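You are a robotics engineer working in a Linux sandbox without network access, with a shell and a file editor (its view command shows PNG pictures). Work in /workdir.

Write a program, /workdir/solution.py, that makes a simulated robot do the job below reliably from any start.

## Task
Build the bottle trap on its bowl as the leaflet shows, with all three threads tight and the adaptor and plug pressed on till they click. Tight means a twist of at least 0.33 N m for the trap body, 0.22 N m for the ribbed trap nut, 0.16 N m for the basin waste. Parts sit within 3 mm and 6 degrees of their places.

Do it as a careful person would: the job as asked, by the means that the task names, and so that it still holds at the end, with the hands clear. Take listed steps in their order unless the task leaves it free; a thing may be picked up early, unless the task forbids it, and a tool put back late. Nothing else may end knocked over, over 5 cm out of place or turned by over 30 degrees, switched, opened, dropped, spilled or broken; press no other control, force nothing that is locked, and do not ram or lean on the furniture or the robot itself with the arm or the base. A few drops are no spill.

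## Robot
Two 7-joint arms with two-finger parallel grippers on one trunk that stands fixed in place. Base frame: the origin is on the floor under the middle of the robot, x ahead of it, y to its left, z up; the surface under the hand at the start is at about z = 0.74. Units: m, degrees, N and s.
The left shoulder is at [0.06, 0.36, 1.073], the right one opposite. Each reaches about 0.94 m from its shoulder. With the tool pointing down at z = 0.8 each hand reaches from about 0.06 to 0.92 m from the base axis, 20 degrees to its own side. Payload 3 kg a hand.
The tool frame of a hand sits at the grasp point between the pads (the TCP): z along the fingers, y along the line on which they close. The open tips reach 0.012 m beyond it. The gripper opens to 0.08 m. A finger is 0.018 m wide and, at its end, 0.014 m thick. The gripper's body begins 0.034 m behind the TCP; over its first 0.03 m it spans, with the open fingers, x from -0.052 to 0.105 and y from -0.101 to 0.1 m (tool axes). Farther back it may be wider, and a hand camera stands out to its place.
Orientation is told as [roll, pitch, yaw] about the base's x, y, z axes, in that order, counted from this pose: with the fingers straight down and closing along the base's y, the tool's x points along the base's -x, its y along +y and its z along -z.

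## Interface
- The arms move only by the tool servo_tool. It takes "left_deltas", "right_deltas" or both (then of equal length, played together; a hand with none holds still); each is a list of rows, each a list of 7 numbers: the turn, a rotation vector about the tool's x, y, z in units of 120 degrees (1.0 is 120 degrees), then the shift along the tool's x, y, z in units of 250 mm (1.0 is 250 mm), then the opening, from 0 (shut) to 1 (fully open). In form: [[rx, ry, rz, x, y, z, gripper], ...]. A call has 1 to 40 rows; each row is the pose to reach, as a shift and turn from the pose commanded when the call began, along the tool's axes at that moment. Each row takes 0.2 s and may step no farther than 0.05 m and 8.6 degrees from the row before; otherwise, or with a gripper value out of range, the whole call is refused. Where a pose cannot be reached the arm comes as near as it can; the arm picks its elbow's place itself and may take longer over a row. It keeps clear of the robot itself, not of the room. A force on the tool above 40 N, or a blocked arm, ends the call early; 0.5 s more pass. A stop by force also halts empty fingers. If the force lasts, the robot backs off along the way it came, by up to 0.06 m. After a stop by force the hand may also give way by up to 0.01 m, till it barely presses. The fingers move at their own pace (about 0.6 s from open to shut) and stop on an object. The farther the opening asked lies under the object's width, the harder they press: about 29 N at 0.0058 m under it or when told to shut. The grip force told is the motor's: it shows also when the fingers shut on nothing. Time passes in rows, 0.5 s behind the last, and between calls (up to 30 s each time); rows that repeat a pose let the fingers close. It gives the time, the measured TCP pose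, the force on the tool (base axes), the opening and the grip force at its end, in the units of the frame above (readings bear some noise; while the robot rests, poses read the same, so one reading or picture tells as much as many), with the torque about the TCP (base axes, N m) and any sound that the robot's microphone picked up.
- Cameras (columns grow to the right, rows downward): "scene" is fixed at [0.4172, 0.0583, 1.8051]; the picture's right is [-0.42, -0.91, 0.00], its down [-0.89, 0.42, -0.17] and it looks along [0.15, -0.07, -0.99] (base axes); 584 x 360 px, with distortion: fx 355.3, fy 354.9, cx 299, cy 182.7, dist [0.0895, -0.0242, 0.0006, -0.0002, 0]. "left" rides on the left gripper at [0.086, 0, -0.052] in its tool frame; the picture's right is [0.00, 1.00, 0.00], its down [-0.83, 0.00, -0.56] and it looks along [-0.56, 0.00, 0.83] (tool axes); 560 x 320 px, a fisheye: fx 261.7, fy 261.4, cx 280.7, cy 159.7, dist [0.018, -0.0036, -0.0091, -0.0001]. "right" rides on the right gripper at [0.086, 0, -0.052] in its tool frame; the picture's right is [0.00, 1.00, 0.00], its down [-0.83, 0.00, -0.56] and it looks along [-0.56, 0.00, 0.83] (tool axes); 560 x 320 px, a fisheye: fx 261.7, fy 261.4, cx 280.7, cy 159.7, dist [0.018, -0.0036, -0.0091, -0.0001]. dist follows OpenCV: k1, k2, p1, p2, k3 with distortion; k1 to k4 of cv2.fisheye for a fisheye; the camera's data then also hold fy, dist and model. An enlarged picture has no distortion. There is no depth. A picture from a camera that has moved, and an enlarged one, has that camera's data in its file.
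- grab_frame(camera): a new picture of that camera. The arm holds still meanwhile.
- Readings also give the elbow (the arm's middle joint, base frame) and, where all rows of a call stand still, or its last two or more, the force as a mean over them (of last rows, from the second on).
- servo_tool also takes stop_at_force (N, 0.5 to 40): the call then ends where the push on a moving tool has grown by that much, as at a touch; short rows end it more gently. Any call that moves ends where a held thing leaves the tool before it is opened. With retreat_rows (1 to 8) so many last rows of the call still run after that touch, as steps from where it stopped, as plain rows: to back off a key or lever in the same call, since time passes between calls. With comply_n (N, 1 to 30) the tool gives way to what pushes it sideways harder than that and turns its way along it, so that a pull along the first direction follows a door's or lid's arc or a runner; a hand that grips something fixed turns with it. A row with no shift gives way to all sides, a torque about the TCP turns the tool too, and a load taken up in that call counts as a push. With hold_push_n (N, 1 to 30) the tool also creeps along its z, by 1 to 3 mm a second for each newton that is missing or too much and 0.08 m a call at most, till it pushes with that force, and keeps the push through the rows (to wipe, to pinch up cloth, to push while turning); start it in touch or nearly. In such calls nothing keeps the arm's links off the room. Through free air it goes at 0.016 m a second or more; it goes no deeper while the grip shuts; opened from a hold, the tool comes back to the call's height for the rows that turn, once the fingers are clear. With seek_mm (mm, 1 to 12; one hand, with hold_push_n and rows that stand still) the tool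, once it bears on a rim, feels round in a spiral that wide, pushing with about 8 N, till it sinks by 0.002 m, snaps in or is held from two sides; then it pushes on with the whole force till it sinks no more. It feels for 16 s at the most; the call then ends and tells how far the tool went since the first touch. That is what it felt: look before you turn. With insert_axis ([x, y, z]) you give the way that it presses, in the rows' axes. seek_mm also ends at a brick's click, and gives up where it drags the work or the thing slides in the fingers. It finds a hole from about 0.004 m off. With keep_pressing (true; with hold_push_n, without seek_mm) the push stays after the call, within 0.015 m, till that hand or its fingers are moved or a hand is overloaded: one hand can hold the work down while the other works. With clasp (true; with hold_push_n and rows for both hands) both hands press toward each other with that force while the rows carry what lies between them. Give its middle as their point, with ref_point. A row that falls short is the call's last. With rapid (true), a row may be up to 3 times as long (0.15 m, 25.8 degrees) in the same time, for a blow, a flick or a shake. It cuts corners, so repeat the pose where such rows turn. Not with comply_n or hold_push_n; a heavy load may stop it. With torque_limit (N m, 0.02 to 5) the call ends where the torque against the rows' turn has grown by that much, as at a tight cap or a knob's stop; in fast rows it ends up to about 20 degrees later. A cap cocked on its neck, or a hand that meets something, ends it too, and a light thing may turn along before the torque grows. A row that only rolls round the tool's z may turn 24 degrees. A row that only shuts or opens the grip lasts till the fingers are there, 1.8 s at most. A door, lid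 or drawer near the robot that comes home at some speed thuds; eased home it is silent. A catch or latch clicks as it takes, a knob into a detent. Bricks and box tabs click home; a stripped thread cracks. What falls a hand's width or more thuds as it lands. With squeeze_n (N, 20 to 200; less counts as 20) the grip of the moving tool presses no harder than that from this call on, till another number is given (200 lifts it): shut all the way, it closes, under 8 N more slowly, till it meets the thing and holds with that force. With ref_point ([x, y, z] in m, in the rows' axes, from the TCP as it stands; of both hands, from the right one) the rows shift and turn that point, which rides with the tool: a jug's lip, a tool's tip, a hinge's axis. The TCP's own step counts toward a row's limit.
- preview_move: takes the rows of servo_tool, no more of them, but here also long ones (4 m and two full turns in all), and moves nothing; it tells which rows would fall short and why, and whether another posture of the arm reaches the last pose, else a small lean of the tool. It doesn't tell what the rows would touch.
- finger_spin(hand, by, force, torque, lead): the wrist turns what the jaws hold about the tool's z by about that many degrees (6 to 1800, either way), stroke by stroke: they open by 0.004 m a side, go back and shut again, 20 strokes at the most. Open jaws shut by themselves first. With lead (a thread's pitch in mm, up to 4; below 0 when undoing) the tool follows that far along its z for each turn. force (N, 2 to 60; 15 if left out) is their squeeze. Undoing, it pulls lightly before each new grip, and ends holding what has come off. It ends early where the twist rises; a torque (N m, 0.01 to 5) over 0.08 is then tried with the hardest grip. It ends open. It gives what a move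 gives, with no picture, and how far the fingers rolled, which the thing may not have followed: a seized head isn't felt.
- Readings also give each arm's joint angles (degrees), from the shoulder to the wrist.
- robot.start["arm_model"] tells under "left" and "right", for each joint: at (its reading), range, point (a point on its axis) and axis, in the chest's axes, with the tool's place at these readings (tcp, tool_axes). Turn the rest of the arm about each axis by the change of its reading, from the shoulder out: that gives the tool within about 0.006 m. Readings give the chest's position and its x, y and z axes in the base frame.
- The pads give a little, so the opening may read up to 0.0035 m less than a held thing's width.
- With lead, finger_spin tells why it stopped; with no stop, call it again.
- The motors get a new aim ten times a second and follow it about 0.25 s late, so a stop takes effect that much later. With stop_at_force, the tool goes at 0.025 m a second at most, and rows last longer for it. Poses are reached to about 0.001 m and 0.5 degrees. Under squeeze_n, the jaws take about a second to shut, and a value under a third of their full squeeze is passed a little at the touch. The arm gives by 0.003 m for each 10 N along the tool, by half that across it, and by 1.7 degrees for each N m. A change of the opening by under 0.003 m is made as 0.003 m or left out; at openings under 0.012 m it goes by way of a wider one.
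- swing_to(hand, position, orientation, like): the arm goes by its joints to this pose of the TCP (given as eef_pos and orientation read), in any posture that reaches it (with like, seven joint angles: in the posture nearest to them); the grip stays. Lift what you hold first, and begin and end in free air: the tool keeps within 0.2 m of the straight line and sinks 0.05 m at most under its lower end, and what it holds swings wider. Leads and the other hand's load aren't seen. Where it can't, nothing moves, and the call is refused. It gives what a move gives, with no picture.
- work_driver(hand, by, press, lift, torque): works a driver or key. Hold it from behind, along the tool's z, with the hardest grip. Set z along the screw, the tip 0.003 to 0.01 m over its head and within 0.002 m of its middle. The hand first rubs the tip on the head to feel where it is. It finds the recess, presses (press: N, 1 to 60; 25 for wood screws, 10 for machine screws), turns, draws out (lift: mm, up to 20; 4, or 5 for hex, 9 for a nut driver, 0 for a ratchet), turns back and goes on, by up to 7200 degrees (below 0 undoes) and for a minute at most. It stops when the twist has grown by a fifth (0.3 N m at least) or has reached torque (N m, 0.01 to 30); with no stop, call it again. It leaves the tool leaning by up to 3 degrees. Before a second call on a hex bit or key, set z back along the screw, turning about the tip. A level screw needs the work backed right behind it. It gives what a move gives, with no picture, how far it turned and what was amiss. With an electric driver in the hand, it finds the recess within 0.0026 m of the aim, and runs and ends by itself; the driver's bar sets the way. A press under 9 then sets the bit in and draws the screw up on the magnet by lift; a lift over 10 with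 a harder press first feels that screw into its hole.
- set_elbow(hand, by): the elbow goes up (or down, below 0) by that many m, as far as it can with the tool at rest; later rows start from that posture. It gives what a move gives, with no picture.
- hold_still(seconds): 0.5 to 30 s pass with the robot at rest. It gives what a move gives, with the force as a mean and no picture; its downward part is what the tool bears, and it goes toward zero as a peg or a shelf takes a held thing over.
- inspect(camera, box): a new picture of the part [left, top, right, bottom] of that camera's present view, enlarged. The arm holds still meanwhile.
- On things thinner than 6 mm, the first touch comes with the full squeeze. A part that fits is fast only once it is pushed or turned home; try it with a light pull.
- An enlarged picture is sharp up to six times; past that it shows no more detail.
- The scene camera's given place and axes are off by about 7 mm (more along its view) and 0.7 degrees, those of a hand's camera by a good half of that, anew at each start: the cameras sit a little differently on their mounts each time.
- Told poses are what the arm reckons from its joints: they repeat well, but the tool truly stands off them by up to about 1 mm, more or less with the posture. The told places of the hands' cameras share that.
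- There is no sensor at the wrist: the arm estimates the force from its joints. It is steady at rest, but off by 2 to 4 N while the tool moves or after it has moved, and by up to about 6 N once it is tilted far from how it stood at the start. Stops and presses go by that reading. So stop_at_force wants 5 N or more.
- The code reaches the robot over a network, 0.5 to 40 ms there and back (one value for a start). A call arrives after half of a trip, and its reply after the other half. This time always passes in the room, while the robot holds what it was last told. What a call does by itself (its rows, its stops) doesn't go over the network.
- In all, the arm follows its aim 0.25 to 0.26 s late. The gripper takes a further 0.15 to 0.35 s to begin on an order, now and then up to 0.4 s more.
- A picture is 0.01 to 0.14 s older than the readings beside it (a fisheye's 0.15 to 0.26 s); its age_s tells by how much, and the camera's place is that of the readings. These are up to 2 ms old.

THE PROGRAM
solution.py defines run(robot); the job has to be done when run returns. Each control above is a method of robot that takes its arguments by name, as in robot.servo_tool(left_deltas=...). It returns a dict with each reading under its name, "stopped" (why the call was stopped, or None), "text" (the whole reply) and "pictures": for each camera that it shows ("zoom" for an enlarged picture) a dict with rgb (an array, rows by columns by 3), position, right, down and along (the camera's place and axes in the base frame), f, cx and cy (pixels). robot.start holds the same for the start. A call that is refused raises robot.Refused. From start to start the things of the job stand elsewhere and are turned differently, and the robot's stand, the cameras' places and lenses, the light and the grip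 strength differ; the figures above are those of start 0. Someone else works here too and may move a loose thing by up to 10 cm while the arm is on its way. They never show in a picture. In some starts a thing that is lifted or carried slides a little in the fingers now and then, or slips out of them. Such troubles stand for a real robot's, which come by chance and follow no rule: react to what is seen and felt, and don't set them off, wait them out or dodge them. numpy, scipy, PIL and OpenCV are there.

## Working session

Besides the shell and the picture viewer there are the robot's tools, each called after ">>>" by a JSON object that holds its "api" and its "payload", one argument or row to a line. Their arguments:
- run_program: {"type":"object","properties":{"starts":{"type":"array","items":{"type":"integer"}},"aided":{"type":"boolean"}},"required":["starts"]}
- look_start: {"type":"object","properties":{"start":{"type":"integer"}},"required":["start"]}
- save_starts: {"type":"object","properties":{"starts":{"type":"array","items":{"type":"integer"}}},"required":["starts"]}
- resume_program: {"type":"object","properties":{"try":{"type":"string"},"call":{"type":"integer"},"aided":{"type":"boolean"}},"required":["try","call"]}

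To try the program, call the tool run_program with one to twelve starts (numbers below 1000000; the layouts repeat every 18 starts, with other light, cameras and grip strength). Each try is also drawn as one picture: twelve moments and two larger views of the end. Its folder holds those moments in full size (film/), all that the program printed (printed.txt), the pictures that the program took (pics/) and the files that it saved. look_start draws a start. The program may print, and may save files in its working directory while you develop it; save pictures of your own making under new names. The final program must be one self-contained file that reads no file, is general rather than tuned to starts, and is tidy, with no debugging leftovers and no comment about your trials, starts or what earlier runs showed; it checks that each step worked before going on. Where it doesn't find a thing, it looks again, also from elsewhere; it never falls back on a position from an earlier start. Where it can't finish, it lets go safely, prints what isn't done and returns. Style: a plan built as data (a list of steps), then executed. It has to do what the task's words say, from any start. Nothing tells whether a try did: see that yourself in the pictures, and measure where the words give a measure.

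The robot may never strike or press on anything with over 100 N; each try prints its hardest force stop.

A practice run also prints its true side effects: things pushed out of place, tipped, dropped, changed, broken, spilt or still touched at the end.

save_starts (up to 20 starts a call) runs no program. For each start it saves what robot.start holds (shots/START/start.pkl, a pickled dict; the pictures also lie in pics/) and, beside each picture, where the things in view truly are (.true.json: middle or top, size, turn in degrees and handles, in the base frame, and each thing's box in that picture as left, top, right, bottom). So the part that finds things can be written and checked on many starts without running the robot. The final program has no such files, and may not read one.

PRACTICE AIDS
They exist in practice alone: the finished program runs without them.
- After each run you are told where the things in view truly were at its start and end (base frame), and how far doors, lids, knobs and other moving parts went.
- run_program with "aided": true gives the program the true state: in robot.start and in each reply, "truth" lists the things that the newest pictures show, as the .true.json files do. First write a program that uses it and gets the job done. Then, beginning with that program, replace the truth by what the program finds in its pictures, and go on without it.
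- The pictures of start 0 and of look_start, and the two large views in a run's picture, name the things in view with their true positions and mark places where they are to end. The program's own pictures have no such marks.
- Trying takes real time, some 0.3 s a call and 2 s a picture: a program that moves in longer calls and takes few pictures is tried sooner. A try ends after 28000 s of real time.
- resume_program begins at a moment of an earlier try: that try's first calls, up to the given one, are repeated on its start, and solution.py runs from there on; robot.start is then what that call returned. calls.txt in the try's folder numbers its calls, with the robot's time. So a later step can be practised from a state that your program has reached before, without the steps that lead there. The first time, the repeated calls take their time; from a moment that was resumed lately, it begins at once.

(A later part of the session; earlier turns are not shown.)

```bash
cd /workdir && cat src/e_bench.py src/b_parts.py
```

```text
# ---------------------------------------------------------------- the bench

class Relief:
    """The heights of all that stands on the table. What is clear of it can go straight up and down."""
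    CELL, CORNER, SIZE = 2 * MM, (0.1, -0.9), (600, 900)

    def __init__(self, points, floor):
        self.heights, self.grown = np.full(self.SIZE, floor, np.float32), {}
        np.maximum.at(self.heights, self.cells(points), np.float32(points[:, 2]))

    def cells(self, points):
        return tuple(np.clip((points[..., k] - self.CORNER[k]) / self.CELL, 0, self.SIZE[k] - 1).astype(int) for k in (0, 1))

    def height(self, points, margin):
        """The greatest height within that margin of each point."""
        size = 2 * round(margin / self.CELL) + 1
        if size not in self.grown:
            self.grown[size] = cv2.dilate(self.heights, cv2.getStructuringElement(cv2.MORPH_ELLIPSE, (size, size)))
        return self.grown[size][self.cells(points)]

    def clearance(self, poses, points, margin):
        """For each pose, how far these points of the tool could still sink."""
        clouds = (apply(pose, points) for pose in poses)
        return np.array([(cloud[:, 2] - self.height(cloud, margin)).min() for cloud in clouds])


class Bench:
    """Where all things stand. poses has the parts that are found and in no hand, and hints the places where
    the others were last known. stack names the parts that are mounted, clicked those that have snapped home,
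    and toppled those that have lain on their side."""

    def __init__(self):
        self.board = self.leaflet = None
        self.poses, self.hints, self.stack, self.clicked, self.toppled = {}, {}, {"bowl"}, set(), set()

    def note(self, name, pose, straight=4):
        """Take down a loose part's pose. One within so many degrees of straight is set level on what is under it."""
        shape = PARTS[name].shape
        slant = min(tilt(pose), 180 - tilt(pose))
        if slant > 45:
            self.toppled.add(name)
        if slant < straight:
            x, y, z = apply(pose, shape.middle)
            ground = self.ground(np.array([x, y, z])) + shape.height / 2
            middle = shift(x, y, ground if z - ground < 6 * MM else z) @ (DOWN if tilt(pose) > 90 else np.eye(4))
            pose = aligned(pose, middle @ shift(*-shape.middle))
        self.poses[name] = pose

    def ground(self, point):
        """The height of the peg, the board or the table under a point."""
        local = apply(inverse(self.board), point)[:2]
        if any(length(local - peg.place[:2, 3]) < 0.012 for peg in PEGS):
            return self.board[2, 3] + 9 * MM
        return self.board[2, 3] if BOARD.solids[0].contains(np.r_[local, -MM]) else TABLE

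    def mount(self, name, height):
        """Take down a part as mounted: upright and, if it is about there, with its foot at that height (mm)."""
        self.poses[name] = upright(self.poses[name], PARTS[name].shape.middle)
        if abs(height - self.height(name)) < 4:
            self.poses[name] = raised(self.poses[name], (height - self.height(name)) * MM)
        self.stack.add(name)

    def lose(self, name, pose):
        self.poses.pop(name, None)
        self.stack.discard(name)
        self.hints[name] = moved_to(self.board, [*pose[:2, 3], self.board[2, 3]])

    def loose(self):
        return [name for name in self.poses if name not in self.stack]

    def middle(self, name):
        return apply(self.poses[name], PARTS[name].shape.middle)

    def skin(self, name):
        return apply(self.poses[name], PARTS[name].shape.skin)

    def top(self, names):
        return max([self.skin(name)[:, 2].max() for name in names], default=TABLE + 0.04)

    def height(self, name):
        """How high a part's foot is above the bowl's, in mm."""
        return (self.poses[name] - self.board)[2, 3] / MM

    def seat(self, onto, height):
        """The level pose over a mounted part, that many mm above the bowl's foot."""
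        return moved_to(self.board, [*self.poses[onto][:2, 3], self.board[2, 3] + height * MM])

    def on_trap(self, pose, reach=0.02):
        return pose is not None and length((pose - self.board)[:2, 3]) < reach

    def on_peg(self, name):
        return tilt(self.poses[name]) < 4 and self.ground(self.middle(name)) > self.board[2, 3]

    def covers(self, name, point):
        """The other parts that may hide some of what is at this point."""
        return [(PARTS[other].shape, pose) for other, pose in self.poses.items()
                if other != name and length((self.middle(other) - point)[:2]) < 0.12]

    def wood(self):
        return apply(self.board, lattice(span(-0.17, 0.1, 0.015), span(-0.41, 0.41, 0.015), [0]))

    def taken(self, point):
        """Whether the leaflet or a known part is at this point."""
        x, y, _ = apply(inverse(self.leaflet), point)
        return (x > 0 and abs(y) < 0.21) or any(length(self.middle(name) - point) < 0.025 for name in self.poses)

    def relief(self, without=(), floor=TABLE, more=()):
        points = [self.skin(name) for name in self.poses if name not in without] + [np.zeros((1, 3)), *more]
        if self.board is not None:
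            points += [apply(self.board, thing.skin) for thing in (BOARD, SOCKET, *PEGS)] + [apply(self.leaflet, LEAFLET.skin)]
        return Relief(np.vstack(points), floor)

    def crowding(self, spots, relief):
        """How closely things stand round each of these spots."""
        return sum(weight * (relief.height(spots, margin) > self.board[2, 3] + height) for margin, height, weight in (
            (0.036, MM, 1), (0.05, MM, 0.3), (0.064, 0.015, 0.2), (0.09, 0.03, 0.1), (0.12, 0.03, 0.1)))

    def free_spot(self, side, more=()):
        """A level pose on a bare stretch of the board, well off the bowl, handy for both arms and more so on that side."""
        spots = lattice(span(-0.135, 0.03, 0.015), span(-0.36, 0.36, 0.015), [0])
        spots = apply(self.board, spots[length(spots) > 0.16])
        costs = self.crowding(spots, self.relief(more=more)) + length(spots - [0.45, 0.1 * side, TABLE])
        return shift(*spots[costs.argmin()])


@dataclass
class Grip:
    """A way to take a part: at a band (radius, height in mm), closing along the direction across, with the
    fingers leaning off the part's axis. A pinch takes a ring's wall, that many mm off its middle."""
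    band: tuple
    across: np.ndarray
    lean: float = 0
    pinch: float = 0

    @property
    def opening(self):
        return (14 if self.pinch else max(2 * self.band[0] + 16, 58)) * MM

    def on(self, pose):
        """The tool's pose for a part at this pose."""
        axis, frame = pose[:3, 2], pose.copy()
        ahead = unit(np.cross(self.across, axis))
        frame[:3, :2] = np.c_[ahead, np.cross(axis, ahead)]
        frame = frame @ shift(0, self.pinch * MM, self.band[1] * MM)
        if self.pinch:
            frame = aligned(frame, shift(*frame[:3, 3]))
        return frame @ turn("y", self.lean) @ DOWN @ shift(0, 0, -4 * MM)

    def held(self):
        """The pose of a part that is held so, in the tool's frame."""
        return inverse(replace(self, across=np.eye(3)[1]).on(np.eye(4)))

    def suits(self, pose):
        """Whether it comes from above, closes across a lying part, and pinches a slanted ring at its high side."""
        slope, slant = self.across @ pose[:3, 2], length(pose[:2, 2])
        if self.pinch:
            return pose[2, 2] > 0.5 and np.sign(self.pinch) * slope < 1e-6 - 0.95 * slant
        return (slant < 0.6 or abs(slope) < 0.14) and tilt(self.on(pose)) > 110

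    def awkwardness(self, pose):
        return (((self.lean + 90) % 180 - 90) ** 2 + (180 - tilt(self.on(pose))) ** 2) / 500
# ---------------------------------------------------------------- the kit

TABLE = 0.74
WHITE = (-0.45, -0.4, 0.04), (2, 0.06, 0.5)
GREY = (-1.4, -0.4, 0.06), (0.25, 0.06, 0.5)
BLACK = (-3, -0.4, -0.1), (-0.4, 0.15, 0.6)
CHROME = (-0.9, -0.4, 0.05), (2, 0.06, 0.6)
BLUE = (-1.5, -1.5, 0.35), (1, -0.15, 2)
RED = (-1.5, 0.25, -0.4), (1, 2, 0.4)


@dataclass(frozen=True)
class Part:
    """tint bounds its lightness, redness and blueness against the board. top and foot are the bands
    (radius, height in mm) that the jaws take from either end; a ring is pinched at the radius wall.
    A part with no foot band looks the same either way up."""
    title: str
    tint: tuple
    shape: Shape
    top: tuple = None
    foot: tuple = None
    wall: float = None


PARTS = {
    "bowl": Part("bowl", WHITE, Shape(Lathe((21.5, 12), (27, 12.5), (27, 39.4), (24, 39.4), (24, 51), (21.5, 51)))),
    "cone": Part("cone seal", BLUE, Shape(Lathe((17.4, 0), (19, 0), (20, 5.1), (16.5, 5.1), (16.5, 0.9))), wall=16.6),
    "slip": Part("slip ring", RED, Shape(Lathe((17.1, 0), (19.9, 0), (19.9, 3.7), (17, 3.7), (16.1, 1.3))),
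                 top=(20, 3.5), wall=16.6),
    "adaptor": Part("adaptor", BLACK, Shape(Lathe(
        (16.3, 0), (21, 0), (21, 21.5), (24.4, 21.5), (24.4, 35.1), (20, 35.1), (20, 21.7), (12.9, 21.7), (12.9, 18.1),
        (16.3, 18.1))), top=(24.4, 28), foot=(21, 6)),
    "seal": Part("bowl seal", BLACK, Shape(Lathe((24.3, 0.2), (28, 0.2), (28, 2.5), (24.3, 2.5))), wall=24.5),
    "pipe": Part("inlet pipe", WHITE, Shape(Lathe((13.9, 0), (16.1, 0), (16.1, 87.1), (13.9, 87.1))), top=(16, 73)),
    "body": Part("trap body", WHITE, Shape(
        Lathe((25.5, 0), (28.4, 0), (28.4, 14.1), (27.6, 14.1), (27.6, 52), (20, 60), (20, 75.9), (17.3, 75.9),
              (17.3, 59.2), (25.5, 51)),
        Lathe((14, 22), (16.6, 22), (16.6, 42), (19.3, 42), (19.3, 56), (15.7, 56), (15.7, 44.3), (14, 44.3),
              place=shift(0, 0, 0.035) @ turn("y", 90))), top=(20, 70), foot=(28.4, 5)),
    "dip": Part("dip tube", GREY, Shape(Lathe(
        (10.6, 0), (13, 0), (13, 32), (23.5, 32), (23.5, 33.8), (16, 33.8), (16, 47.5), (12.5, 47.5), (12.5, 34.4),
        (10.6, 34.4))), top=(16, 46.5), foot=(13, 8)),
    "waste": Part("basin waste", CHROME, Shape(Lathe(
        (17.6, 0), (20.2, 0), (20.2, 45.7), (29.1, 45.7), (29.1, 47.1), (19, 47.1), (17.6, 44.1))),
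        top=(29.1, 45), foot=(20.2, 8)),
    "nut": Part("trap nut", WHITE, Shape(Lathe(
        (20.9, 0), (24.5, 0), (24.5, 18.7), (16.2, 18.7), (16.2, 17), (20.9, 17))), top=(24.4, 15), foot=(24.4, 4)),
    "plug": Part("plug", CHROME, Shape(Lathe(
        (0, 0), (6.3, 0), (6.3, 23.8), (26, 23.8), (26, 30.9), (23.5, 33.5), (0, 33.5))), top=(26, 32), foot=(6.3, 8)),
}

# The board's origin is the foot of its bowl. Each ring is laid out on a peg.
BOARD = Shape(Box((-183, -430, -12), (113, 430, 0)), Box((-183, 423, 0), (113, 430, 9)),
              Box((-183, -430, 0), (113, -423, 9)), Box((-50, 325, 0), (-10, 365, 27)))
PEGS = [Lathe((0, 0), (base, 0), (base, 9), (boss, 9), (boss, 12.4), (0, 12.4), place=shift(x * MM, y * MM, 0))
        for x, y, base, boss in ((-110, 250, 25.8, 22.4), (-110, -150, 17.8, 15), (60, 150, 17.8, 15))]
SOCKET = Lathe((27, 0), (36, 0), (36, 10), (27, 10))
LEAFLET = Box((-8, -218, 0), (8, 218, 315), place=turn("y", 30))
```

```bash
cd /workdir && cat src/a_geometry.py src/g_plan.py
```

```text
from collections import Counter
from contextlib import suppress
from copy import copy, deepcopy
from dataclasses import dataclass, replace
from functools import lru_cache

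import cv2
import numpy as np
from scipy.optimize import least_squares
from scipy.spatial.transform import Rotation

# ---------------------------------------------------------------- poses (4 x 4, metres)

MM = 0.001
UP, LEVEL = np.array([0.0, 0.0, 1.0]), np.array([1.0, 1.0, 0.0])


def shift(*offset):
    pose = np.eye(4)
    pose[:3, 3] = offset
    return pose


def turn(axis, degrees):
    pose = np.eye(4)
    pose[:3, :3] = Rotation.from_euler(axis, degrees, degrees=True).as_matrix()
    return pose


DOWN = turn("y", 180)


def twist(six):
    """The pose made of a shift and a rotation vector."""
    pose = shift(*six[:3])
    pose[:3, :3] = Rotation.from_rotvec(six[3:]).as_matrix()
    return pose


def untwist(pose):
    return np.r_[pose[:3, 3], Rotation.from_matrix(pose[:3, :3]).as_rotvec()]


def inverse(pose):
    return np.linalg.inv(pose)


def apply(pose, points):
    return points @ pose[:3, :3].T + pose[:3, 3]


def moved_to(pose, position):
    pose = pose.copy()
    pose[:3, 3] = position
    return pose


def raised(pose, height):
    return shift(0, 0, height) @ pose


def aligned(pose, target):
    """The pose moved onto the target's axis and foot with the least turn."""
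    swing = Rotation.align_vectors([target[:3, 2]], [pose[:3, 2]])[0].as_rotvec()
    return moved_to(twist([0, 0, 0, *swing]) @ pose, target[:3, 3])


def upright(pose, point):
    """The pose set straight up about a point of its own."""
    straight = aligned(pose, np.eye(4))
    return moved_to(straight, apply(pose, point) - apply(straight, point))


def about(point, motion):
    """The motion carried out about a point instead of the origin."""
    return shift(*point) @ motion @ shift(*-point)


def apart(first, second):
    """The distance and the degrees between two poses."""
    change = untwist(inverse(first) @ second)
    return length(change[:3]), np.degrees(length(change[3:]))


def near(first, second, distance, degrees):
    return all(np.less(apart(first, second), (distance, degrees)))


def between(first, second, share):
    return first @ twist(share * untwist(inverse(first) @ second))


def length(vectors):
    return np.linalg.norm(vectors, axis=-1)


def unit(vectors):
    return vectors / np.maximum(length(vectors), 1e-12)[..., None]


def tilt(pose):
    """Degrees between a pose's z axis and the vertical."""
    return np.degrees(np.arccos(np.clip(pose[2, 2], -1, 1)))


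def lattice(*axes):
    return np.stack(np.meshgrid(*axes, indexing="ij"), -1).reshape(-1, len(axes))


def span(start, end, step):
    """Evenly spread values or points from start to end, no farther apart than step."""
    return np.linspace(start, end, 1 + int(np.ceil(np.linalg.norm(np.subtract(end, start)) / step)))


# ---------------------------------------------------------------- shapes (given in mm)

class Lathe:
    """A solid of revolution, from the corners (radius, height) of its cross-section."""
    GRAIN = 0.1 * MM

    def __init__(self, *section, place=np.eye(4)):
        self.section, self.place = np.array(section) * MM, place
        self.sides = list(zip(self.section, np.roll(self.section, -1, 0)))
        cut = np.zeros((1000, 400), np.uint8)
        cv2.fillPoly(cut, [np.int32(np.round(self.section / self.GRAIN)) + (0, 20)], 1)
        self.core = cv2.erode(cut, np.ones((5, 5))) > 0
        rings = np.vstack([span(a, b, 3 * MM) for a, b in self.sides])
        self.skin = apply(place, np.vstack([self.circle(r, z)[0] for r, z in rings]))
        self.rims = [self.circle(r, z) for r, z in self.section if r > 0]

    @staticmethod
    def circle(radius, height):
        count = 1 + int(2 * np.pi * radius / (2.5 * MM))
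        angle = 2 * np.pi * np.arange(count) / count
        cos, sin = np.cos(angle), np.sin(angle)
        return np.c_[radius * cos, radius * sin, np.full(count, height)], np.c_[-sin, cos, 0 * cos]

    def contains(self, points):
        x, y, z = (apply(inverse(self.place), points) / self.GRAIN).T
        return self.core[np.clip(z + 20.5, 0, 999).astype(int), np.minimum(np.hypot(x, y) + 0.5, 399).astype(int)].T

    def lines(self, eye):
        """Points and directions of the rims and of the outline as seen from eye."""
        x, y, z = apply(inverse(self.place), eye)
        lines = list(self.rims)
        for (r0, z0), (r1, z1) in self.sides:
            if z1 - z0 > 3 * MM:
                cosine = (r0 + (z - z0) * (r1 - r0) / (z1 - z0)) / max(np.hypot(x, y), MM)
                for angle in np.arctan2(y, x) + np.arccos([cosine] if abs(cosine) < 1 else []) * [[1], [-1]]:
                    for cos, sin in zip(np.cos(angle), np.sin(angle)):
                        lines.append(segment([r0 * cos, r0 * sin, z0], [r1 * cos, r1 * sin, z1], 2 * MM))
        points, directions = map(np.vstack, zip(*lines))
        return apply(self.place, points), directions @ self.place[:3, :3].T


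class Box:
    """A block between two corners."""

    def __init__(self, low, high, place=np.eye(4), grain=3):
        self.low, self.high, self.place = np.array(low) * MM, np.array(high) * MM, place
        corners = lattice(*zip(self.low, self.high))
        step = max(3 * MM, length(self.high - self.low) / 60)
        edges = [segment(a, b, step) for a in corners for b in corners if (b > a).sum() == (b != a).sum() == 1]
        self.edges = [np.vstack(part) for part in zip(*edges)]
        points = lattice(*(span(a, b, grain * MM) for a, b in zip(self.low, self.high)))
        self.skin = apply(place, points[((points == self.low) | (points == self.high)).any(1)])

    def contains(self, points):
        points = apply(inverse(self.place), points)
        return ((points > self.low + 0.2 * MM) & (points < self.high - 0.2 * MM)).all(-1)

    def lines(self, eye):
        return apply(self.place, self.edges[0]), self.edges[1] @ self.place[:3, :3].T


def segment(start, end, step):
    points = span(start, end, step)
    return (points[1:] + points[:-1]) / 2, unit(np.diff(points, axis=0))


class Shape:
    """A rigid thing made of solids. Its origin is the middle of its foot."""
    RAY = np.cumsum(np.geomspace(0.4, 4.5, 64)) * MM

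    def __init__(self, *solids):
        self.solids = solids
        self.skin = np.vstack([solid.skin for solid in solids])
        self.height = solids[0].skin[:, 2].max()
        self.middle = UP * self.height / 2
        self.flip = about(self.middle, DOWN)
        self.radius = length(self.skin - self.middle).max()
        self.round = len(solids) == 1
        self.sketches = {}

    def resting(self, leaning):
        """Poses on a level surface through the origin: each stable one, and with leaning also slanted ones."""
        radii, heights = self.solids[0].section.T

        def stance(slant):
            return np.max(radii * np.sin(np.radians(slant)) - (heights - self.middle[2]) * np.cos(np.radians(slant)))

        slants = [0, 180] + [a for a in range(1, 180) if stance(a - 1) > stance(a) <= stance(a + 1)] + leaning
        poses = []
        for slant in slants:
            rolls = [0] if self.round or slant in (0, 180) else [-80, 80]
            for bearing in range(0, 360, 360 if self.round and slant in (0, 180) else 15):
                poses += [shift(0, 0, stance(slant)) @ turn("z", bearing) @ turn("y", slant) @ turn("z", roll)
                          @ shift(*-self.middle) for roll in rolls]
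        return poses

    def hides(self, points, eye):
        """Which points this shape covers from eye."""
        rays = unit(eye - points)
        begin = np.maximum(((self.middle - points) * rays).sum(1) - self.radius, 0)
        probes = points[:, None] + rays[:, None] * (begin[:, None] + self.RAY)[..., None]
        return np.any([solid.contains(probes).any(1) for solid in self.solids], axis=0)

    def edges(self, eye):
        points, directions = map(np.vstack, zip(*(solid.lines(eye) for solid in self.solids)))
        seen = ~self.hides(points, eye)
        return points[seen], directions[seen]

    def sketch(self, eye):
        """A thinned set of edges, shared between similar views."""
        x, y, z = eye - self.middle
        bearing = np.degrees(np.arctan2(y, x))
        key = (0 if self.round else 10 * round(bearing / 10), 4 * round(np.degrees(np.arctan2(np.hypot(x, y), z)) / 4),
               2 ** (round(2 * np.log2(length(eye - self.middle))) / 2))
        if key not in self.sketches:
            edges = self.edges(self.middle + (turn("z", key[0]) @ turn("y", key[1]))[:3, 2] * key[2])
            self.sketches[key] = [part[::1 + len(part) // 130] for part in edges]
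        return [apply(turn("z", bearing if self.round else 0), part) for part in self.sketches[key]]
# ---------------------------------------------------------------- the plan (heights in mm above the bowl's foot)

@dataclass(frozen=True)
class Survey:
    name = None

    def __str__(self):
        return "find the board and the parts"

    def do(self, fitter):
        fitter.survey()


@dataclass(frozen=True)
class Clear:
    """Move the parts that the growing trap would wall in, and those that its outlet would sweep away:
    it passes within radius of the bowl's axis, above height."""
    radius: float
    height: float
    name = None

    def __str__(self):
        return "make room round the bowl"

    def in_the_way(self, fitter):
        foresight = fitter.foresight()
        bench = foresight.bench
        for step in [step for step in PLAN if isinstance(step, Put)]:
            points = apply(inverse(bench.board), bench.skin(step.name)) / MM
            swept = np.any((length(points[:, :2]) < self.radius) & (points[:, 2] > self.height))
            if swept or not foresight.can_take(step.name):
                yield step.name
            bench.poses[step.name] = bench.seat("bowl", step.height) @ turn("z", -90)

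    def do(self, fitter):
        for name in PARTS:
            if name not in fitter.bench.poses:
                fitter.search(name)
        for name in list(self.in_the_way(fitter)):
            fitter.put_aside(fitter.pick(name))


@dataclass(frozen=True)
class Put:
    """Set a part onto another, with its foot at height; it may slide the last mm of fall by itself.
    A part that isn't round points bearing degrees left of ahead."""
    name: str
    onto: str
    height: float
    fall: float = 3.5
    bearing: float = 0

    def __str__(self):
        return f"put the {PARTS[self.name].title} onto the {PARTS[self.onto].title}"

    def seat(self, bench):
        return bench.seat(self.onto, self.height) @ turn("z", self.bearing)

    def sits(self, bench):
        pose, above = bench.poses[self.name], bench.height(self.name) - self.height
        aside = min(length((pose - bench.poses[under])[:2, 3]) for under in (self.onto, "bowl"))
        return above < 3.5 and tilt(pose) < 7 and aside < 3.5 * MM

    def place(self, fitter):
        bench, name, ring = fitter.bench, self.name, PARTS[self.name].wall
        if bench.on_trap(bench.poses.get(name, bench.hints.get(name)), 0.02 if name in bench.poses else 0.06):
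            with suppress(Mishap):
                fitter.examine(fitter.nearest(bench.board[:3, 3]), name, self.seat(bench))
        if not (bench.on_trap(bench.poses.get(name)) and (ring or self.sits(bench))):
            arm = fitter.fetch(name, self.seat(bench))
            fitter.set_down(arm, self.seat(bench), self.fall * MM, self.onto)
            fitter.examine(arm, name, self.seat(bench))
        if ring and not self.sits(bench):
            fitter.examine(fitter.settle(name, self.seat(bench)), name, self.seat(bench))
        if not self.sits(bench):
            raise Mishap(f"the {PARTS[name].title} does not sit right")

    def do(self, fitter):
        self.place(fitter)
        fitter.bench.mount(self.name, self.height)


@dataclass(frozen=True)
class Prove:
    """The ends of a part look alike, but only its top grips what goes onto it. So if it has toppled, make that
    trial: with a grip, hold the part at band to get the two apart again; with none, turn it over."""
    name: str
    trial: Put
    band: tuple

    def __str__(self):
        return f"make sure that the {PARTS[self.name].title} is the right way up"

    def do(self, fitter):
        bench, name = fitter.bench, self.name
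        if name not in bench.toppled:
            return
        self.trial.place(fitter)
        gripped = bench.height(self.trial.name) > self.trial.height - 6
        if gripped:
            fitter.steady(name, self.band)
        arm = fitter.pick(self.trial.name)
        fitter.put_aside(arm)
        fitter.park(arm)
        fitter.free_hands()
        fitter.examine(arm, name, bench.poses[name])
        if not gripped:
            arm = fitter.pick(name)
            arm.load.pose = arm.load.pose @ PARTS[name].shape.flip
            fitter.hand_over(arm)
            raise Mishap(f"the {PARTS[name].title} was upside down")


@dataclass(frozen=True)
class Screw:
    """Turn a part down to height, then take it at band and tighten it to torque (N m) and a margin for the reading.
    The other hand holds the part that is named in against."""
    name: str
    height: float
    torque: float
    band: tuple
    against: str = None

    def __str__(self):
        return f"screw the {PARTS[self.name].title} tight"

    def do(self, fitter):
        bench, name, part = fitter.bench, self.name, PARTS[self.name]
        if self.against:
            fitter.steady(self.against, (21, 9))
        for margin in (0.08, 0.08, 0.08, 0.06, 0.04):
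            arm, grip = fitter.stand_over(name, bench.poses[name], fitter.free_arms(), all_round(part.top))
            fitter.examine(arm, name, bench.poses[name])
            fitter.straddle(arm, name, bench.poses[name], grip)
            snug = "twist" in arm.spin(by=1500, force=15, torque=1.25 * self.torque + 0.02, lead=2.5)["text"]
            arm.rise(0.05)
            fitter.examine(arm, name, bench.poses[name])
            if not snug or bench.height(name) > self.height + 2.5:
                continue
            pose = bench.poses[name]
            grips = all_round(self.band) if part.shape.round else [Grip(self.band, side * pose[:3, 1]) for side in (1, -1)]
            arm, grip = fitter.stand_over(name, pose, [arm], grips)
            fitter.straddle(arm, name, pose, grip)
            borne = fitter.tighten(arm, name, grip, self.torque + margin)
            arm.rise(HOVER)
            if borne:
                print(f"The {part.title} is tight at {borne:.2f} N m.")
                bench.mount(name, self.height)
                if self.against:
                    fitter.park(arm)
                    fitter.back_off(fitter.other(arm))
                return
        raise Mishap(f"the {part.title} does not get tight")


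@dataclass(frozen=True)
class Press:
    """Push a part down to height till it clicks, with the fingertips that many mm apart."""
    name: str
    height: float
    opening: float

    def __str__(self):
        return f"press the {PARTS[self.name].title} on till it clicks"

    def do(self, fitter):
        bench, name = fitter.bench, self.name
        arm, grip = fitter.stand_over(name, bench.poses[name], fitter.arms, all_round(PARTS[name].top))
        fitter.examine(arm, name, bench.poses[name])
        depth = (bench.height(name) - self.height + 22) * MM
        if "snap" in fitter.push(arm, name, bench.poses[name], grip, self.opening * MM, depth, 33)["text"]:
            bench.clicked.add(name)
        fitter.examine(arm, name, bench.poses[name])
        if name not in bench.clicked or bench.height(name) > self.height + 2.5:
            raise Mishap(f"the {PARTS[name].title} did not click home")
        bench.mount(name, self.height)


PLAN = [
    Survey(),
    Clear(radius=80, height=53),
    Put("seal", onto="bowl", height=40),
    Put("dip", onto="bowl", height=20),
    Put("body", onto="dip", height=50, bearing=103),
    Screw("body", height=44, torque=0.33, band=(27.6, 48)),
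    Put("pipe", onto="body", height=68, fall=12),
    Prove("pipe", trial=Put("adaptor", onto="pipe", height=149), band=(16, 66)),
    Put("cone", onto="pipe", height=120),
    Put("slip", onto="pipe", height=125),
    Put("nut", onto="pipe", height=117, fall=15),
    Screw("nut", height=111, torque=0.22, band=(24.4, 13)),
    Put("adaptor", onto="pipe", height=149),
    Press("adaptor", height=138, opening=36),
    Put("waste", onto="adaptor", height=167),
    Screw("waste", height=160, torque=0.16, band=(29.1, 45), against="adaptor"),
    Put("plug", onto="waste", height=185),
    Press("plug", height=184, opening=0),
]
ATTEMPTS = 8


def run(robot):
    fitter, done, failures = Fitter(robot), [], Counter()
    while len(done) < len(PLAN):
        step = PLAN[len(done)]
        fitter.setbacks = failures[step]
        if failures[step] == ATTEMPTS:
            break
        try:
            fitter.free_hands()
            step.do(fitter)
            done.append(step)
        except Mishap as mishap:
            print(f"While trying to {step}: {mishap}.")
            failures[step] += 1
            if isinstance(mishap, Drop):
                fitter.bench.lose(mishap.name, mishap.pose)
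            while done and done[-1].name and done[-1].name not in fitter.bench.stack:
                done.pop()
    fitter.finish()
    for step in PLAN[len(done):]:
        print(f"Not done: {step}.")
    if len(done) == len(PLAN):
        print("The bottle trap is built.")
```

```bash
cd /workdir && cat src/c_vision.py
```

```text
# ---------------------------------------------------------------- seeing

def gradient(layers, blur):
    """Each pixel's slope in whichever layer is the steepest there."""
    layers = cv2.GaussianBlur(layers, (0, 0), blur)
    slopes = np.stack([cv2.Sobel(layers, -1, 1, 0), cv2.Sobel(layers, -1, 0, 1)], -1)
    return np.take_along_axis(slopes, length(slopes).argmax(2)[..., None, None], 2)[:, :, 0]


class Picture:
    """A hand camera's picture, kept as distances to the nearest edge of each direction."""
    DIRECTIONS = 12

    def __init__(self, data, camera):
        self.camera, self.rgb = camera, data["rgb"]
        self.told = np.eye(4)
        self.told[:3] = np.c_[data["right"], data["down"], data["along"], data["position"]]
        self.focus, self.centre, self.fisheye = float(data["f"]), (float(data["cx"]), float(data["cy"])), data.get("dist")
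        self.size = self.rgb.shape[1::-1]
        self.tints = cv2.blur(np.log(self.rgb + np.float32(5)) @ np.float32([[0.33, 1, 0], [0.33, -1, -1], [0.33, 0, 1]]), (3, 3))
        light = np.sqrt(self.rgb + np.float32(10)) @ np.float32([[0.33, 0.6], [0.33, 0], [0.33, -0.6]])
        fine, broad = (gradient(light, blur * (1 if self.fisheye is None else 0.6)) for blur in (1.2, 3.5))
        floor = max(0.3, 3 * np.percentile(length(fine), 30))
        crisp = length(fine) - length(broad) > floor / 2
        dx, dy = np.moveaxis(np.int16(200 * fine), 2, 0).copy()
        self.edge = crisp & (cv2.Canny(dx, dy, 200 * floor, 320 * floor, L2gradient=True) > 0)
        self.direction = np.arctan2(dy, dx) / np.pi * self.DIRECTIONS
        self.distance = self.distances(self.edge)

    def distances(self, edge):
        layers, half = np.full((self.DIRECTIONS, *edge.shape), 255, np.uint8), self.DIRECTIONS / 2
        for k, layer in enumerate(layers):
            alike = edge & (np.abs((self.direction - k + half) % self.DIRECTIONS - half) < 1.2)
            layer[1:-1, 1:-1] = 4 * np.minimum(cv2.distanceTransform(np.uint8(~alike), cv2.DIST_L2, 3), 63)[1:-1, 1:-1]
        return layers

    def only(self, part, wood):
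        """The picture with just the edges that border on the part's colour."""
        picture, coloured = copy(self), np.uint8(self.coloured(part, self.tints, wood))
        picture.distance = self.distances(self.edge & (cv2.dilate(coloured, np.ones((7, 7))) > 0))
        return picture

    @property
    def pose(self):
        return self.told @ twist(self.camera.error)

    def project(self, points, offsets=None):
        """Columns and rows of these points; with offsets, one set for each."""
        pose = self.pose
        local = np.float32(pose[:3, :3].T @ (np.atleast_2d(points) - pose[:3, 3]).T)
        if offsets is not None:
            local = local[:, None] + np.float32(offsets @ pose[:3, :3]).T[..., None]
        if self.fisheye is None:
            gain = self.focus / np.maximum(local[2], MM)
        else:
            aside = np.hypot(local[0], local[1]) + 1e-9
            angle = np.arctan2(aside, local[2])
            gain = self.focus * angle * np.polyval([*self.fisheye[::-1], 1], angle ** 2) / aside
        return local[0] * gain + self.centre[0], local[1] * gain + self.centre[1]

    def pixels(self, points):
        return np.stack(self.project(points), -1)

    def read(self, layers, u, v, layer=0):
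        """The values of a stack of layers at these columns and rows."""
        u, v = (np.clip(x + 0.5, 0, size - 1).astype(np.int32) for x, size in zip((u, v), self.size))
        return layers.take((layer * self.size[1] + v) * self.size[0] + u)

    def shows(self, points, margin=0.0):
        pixels, margin = self.pixels(points), 2 + margin * self.scale(points)[..., None]
        return ((pixels > margin) & (pixels < np.subtract(self.size, 1) - margin)).all(-1)

    def scale(self, points):
        """Pixels to a metre at these points."""
        return self.focus / length(points - self.pose[:3, 3])

    def normals(self, points, directions):
        """The picture's directions across these edges, and the layers that hold such edges."""
        normals = unit(self.pixels(points + 0.2 * MM * directions) - self.pixels(points))[:, ::-1] * (1, -1)
        angles = np.arctan2(normals[:, 1], normals[:, 0])
        return normals, np.int32(np.round(angles / np.pi * self.DIRECTIONS) % self.DIRECTIONS)

    def likeness(self, shape, pose, offsets, slack):
        """For each offset of the pose, the share of the shape's edges that the picture has too."""
        points, directions = shape.sketch(apply(inverse(pose), self.pose[:3, 3]))
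        points, directions = apply(pose, points), directions @ pose[:3, :3].T
        gaps = self.read(self.distance, *self.project(points, offsets), self.normals(points, directions)[1])
        limit = min(250, int(4 + 4 * slack * self.scale(pose[:3, 3])))
        return 1 - np.minimum(gaps, limit).mean(1) / limit

    def colours(self, points):
        """The lightness, redness and blueness at those of the points that are in view, else all over."""
        u, v = self.pixels(points)[self.shows(points)].round().astype(int).T
        return self.tints[v, u] if len(u) > 5 else self.tints[::8, ::8].reshape(-1, 3)

    def coloured(self, part, tints, wood):
        """Which of these tints, taken against the wood's, are like the part's."""
        tints = tints - np.median(self.colours(wood), 0)
        return ((part.tint[0] < tints) & (tints < part.tint[1])).all(-1)

    def pairs(self, shape, pose, covers, reach):
        """The shape's edge points in view, their normals, and the nearest edge pixel across each."""
        eye = self.pose[:3, 3]
        points, directions = shape.edges(apply(inverse(pose), eye))
        points, directions = apply(pose, points), directions @ pose[:3, :3].T
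        seen = self.shows(points)
        for other, place in covers:
            seen[seen] = ~other.hides(apply(inverse(place), points[seen]), apply(inverse(place), eye))
        points, (normals, layers) = points[seen], self.normals(points[seen], directions[seen])
        steps = np.arange(0, 1.5 + reach * self.scale(pose[:3, 3]), 0.5)
        probes = np.round(self.pixels(points)[:, None] + normals[:, None] * np.c_[steps, -steps].reshape(-1, 1))
        hits = self.read(self.distance, probes[..., 0], probes[..., 1], layers[:, None]) == 0
        return points, normals, probes[np.arange(len(points)), hits.argmax(1)], hits.any(1)


@dataclass
class Camera:
    """How far a hand camera sits from its told place, as a twist in its own axes."""
    error: np.ndarray


def firmness(shifts, turns, frame=np.eye(4)):
    """How hard a fit holds on to a pose that may be off by so many mm along, and degrees about, the frame's axes."""
    axes = np.kron(np.eye(2), frame[:3, :3])
    return axes * np.r_[np.full(3, shifts) * MM, np.radians(np.full(3, turns))] ** -2.0 @ axes.T


def fit(shape, pose, pictures, stiffness, covers=(), reaches=(2.5, 1.6, 1.0, 0.7)):
    """Move the shape till its edges lie on those of the pictures; gives the share that does, and the pose."""
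    change, share = np.zeros(6), 0.0
    for reach in np.multiply(reaches, MM):
        middle = apply(pose, shape.middle)
        slopes, misses, count = [], [], 0
        for picture in pictures:
            points, normals, targets, matched = picture.pairs(shape, pose, covers, reach)
            count += len(points)
            points, normals, targets = points[matched], normals[matched], targets[matched]
            pixels, scale = picture.pixels(points), picture.scale(middle)
            pull = np.stack([((picture.pixels(points + 0.2 * MM * axis) - pixels) * normals).sum(1)
                             for axis in np.eye(3)], 1) / (0.2 * MM * scale)
            slopes.append(np.c_[pull, np.cross(points - middle, pull)])
            misses.append(((targets - pixels) * normals).sum(1) / scale)
        slopes, misses = np.vstack(slopes), np.concatenate(misses)
        if len(misses) < 20:
            return 0.0, pose
        step = np.zeros(6)
        for _ in range(5):
            weights = (1 + ((misses - slopes @ step) / (0.6 * reach)) ** 2) ** -2 / MM ** 2
            step = np.linalg.solve(slopes.T * weights @ slopes + stiffness, slopes.T @ (weights * misses) - stiffness @ change)
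        change += step
        pose = about(middle, twist(step)) @ pose
        share = (np.abs(misses - slopes @ step) < 0.7 * reach).sum() / count
    return share, pose


def level(reach, step):
    """Level offsets of up to reach."""
    return lattice(*[span(-reach, reach, step)] * 2, [0])


def slide(shape, poses, picture, offsets, slack):
    """Each pose moved by the offset at which it best matches the picture, with that match."""
    scores = [picture.likeness(shape, pose, offsets, slack) for pose in poses]
    return [(score.max(), shift(*offsets[score.argmax()]) @ pose, picture) for score, pose in zip(scores, poses)]


def sound(shape, pose, picture, pictures, depth, step):
    """The pose moved along one picture's line of sight to where it best matches all of them."""
    sight = unit(apply(pose, shape.middle) - picture.pose[:3, 3])
    offsets = (span(-depth, depth, step)[:, None, None] * sight + level(step / 2, step / 2)).reshape(-1, 3)
    scores = sum(other.likeness(shape, pose, offsets, step) for other in pictures)
    return shift(*offsets[scores.argmax()]) @ pose


def best_of(matches, count):
    return sorted(matches, key=lambda match: -match[0])[:count]


def depths(shape, pose, picture, reach):
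    """The pose moved nearer and farther along the picture's line of sight."""
    sight = unit(apply(pose, shape.middle) - picture.pose[:3, 3])
    return [shift(*depth * sight) @ pose for depth in sorted(span(-reach, reach, 3 * MM), key=abs)]


def match(shape, guesses, picture, covers, offsets, stiffness):
    """The share and pose of the shape's best match in one close picture, from these guesses moved by these offsets.
    Of two matches that are about as good, the one nearer to the first guess wins."""
    starts = [pose for _, pose, _ in best_of(slide(shape, guesses, picture, offsets, 1.5 * MM), 6)]

    def best(poses):
        return max((fit(shape, pose, [picture], stiffness, covers) for pose in poses),
                   key=lambda found: found[0] - min(0.1, 10 * length((found[1] - guesses[0])[:3, 3])))

    found = best(guesses[:1] + starts)
    return best([found[1], *depths(shape, found[1], picture, 3 * MM)[1:]]) if len(offsets) > 1 else found


def hunt(part, stances, pictures, places, wood, taken):
    """Where a part may be round these places, away from those that are taken: shares and poses, the best first."""
    shape, starts, found = part.shape, [], []
    for place in places:
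        views = [picture for picture in pictures if picture.shows(place, 0.02)]
        for picture in sorted(views, key=lambda view: -view.scale(place) * (1 + view.shows(place, 0.07)))[:2]:
            poses = [shift(*place) @ stance for stance in stances]
            starts += best_of(slide(shape, poses, picture, level(0.045, 3 * MM), 3 * MM), 4)
    starts = [start for start in starts if not taken(apply(start[1], shape.middle))]
    for _, pose, picture in best_of(starts, 6 if len(stances) == 1 else 14):
        views = [view for view in pictures if view is picture or view.shows(apply(pose, shape.middle), 0.025)]
        pose = fit(shape, sound(shape, pose, picture, views, 20 * MM, 2 * MM), views, firmness(8, 10), reaches=(4, 3, 2, 1.5))[1]
        shares = [0.0]
        for view in views:
            share, seen = fit(shape, pose, [view], firmness((1, 1, 0.3), 1), reaches=(2, 1.2, 1.0))
            if share > 0.3 and view.coloured(part, view.colours(apply(seen, shape.skin)), wood).mean() > 0.3:
                shares.append(share)
        shares.sort(reverse=True)
        found.append((np.mean(shares[:2]) if len(views) > 1 else 0.8 * shares[0], pose))
    found = best_of(found, len(found))
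    middles = [apply(pose, shape.middle) for _, pose in found]
    return [find for k, find in enumerate(found) if all(length(middles[k] - middle) > 0.02 for middle in middles[:k])]


def find_board(pictures):
    """The share and pose of the board's best match in wide pictures."""
    guesses = [shift(0.63, 0, TABLE + 0.012) @ turn("z", bearing) for bearing in range(-12, 13, 3)]
    starts = [start for picture in pictures
              for start in best_of(slide(BOARD, guesses, picture, level(0.25, 7 * MM), 7 * MM), 2)]
    share, pose = best_of([fit(BOARD, pose, pictures, firmness((20, 20, 0.1), (0.01, 0.01, 3)), reaches=(10, 7, 5, 4))
                           for _, pose, _ in starts], 1)[0]
    return share, aligned(pose, shift(*pose[:2, 3], TABLE + 0.012))


def find_leaflet(pictures, board):
    """The leaflet's pose behind the board: where its sheet is the palest against what lies round it."""
    sheet = apply(LEAFLET.place, lattice([0], span(-0.2, 0.2, 0.04), span(0.005, 0.15, 0.03)))
    sheet = sheet[(sheet[:, 2] < 0.01) | (np.abs(sheet[:, 1]) > 0.19)]
    around = sheet + np.where(sheet[:, 2:] < 0.01, [-0.015, 0, 0], np.sign(sheet) * [0, 0.02, 0])
    offsets = lattice(span(0.11, 0.3, 0.005), span(-0.3, 0.3, 0.005), [-0.012])
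    matches = []
    for bearing in range(-9, 10, 3):
        pose = board @ turn("z", bearing)
        score = sum(sign * picture.read(np.log(picture.rgb[..., 2] + 20.0), *picture.project(apply(pose, points), offsets)).mean(1)
                    for picture in pictures for sign, points in ((1, sheet), (-1, around)))
        matches.append((score.max() / len(pictures), shift(*offsets[score.argmax()]) @ pose))
    return best_of(matches, 1)[0]


def calibrate(camera, sightings, height):
    """Find a camera's mount from where one fixed point seemed to be in its pictures; gives that point."""
    local = [apply(inverse(picture.pose), point) for picture, point in sightings]

    def misses(unknown):
        error, point = unknown[:6], unknown[6:]
        gaps = [apply(inverse(picture.told @ twist(error)), point) - seen
                for (picture, _), seen in zip(sightings, local)]
        return np.r_[np.ravel(gaps / (np.array([0.3, 0.3, 1.0]) * MM)), (point[2] - height) / MM,
                     error / [6 * MM, 6 * MM, 15 * MM, 0.015, 0.015, 0.015]]

    solution = least_squares(misses, np.r_[camera.error, sightings[0][1]], loss="soft_l1", x_scale=MM).x
    camera.error = solution[:6]
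    return solution[6:]
```

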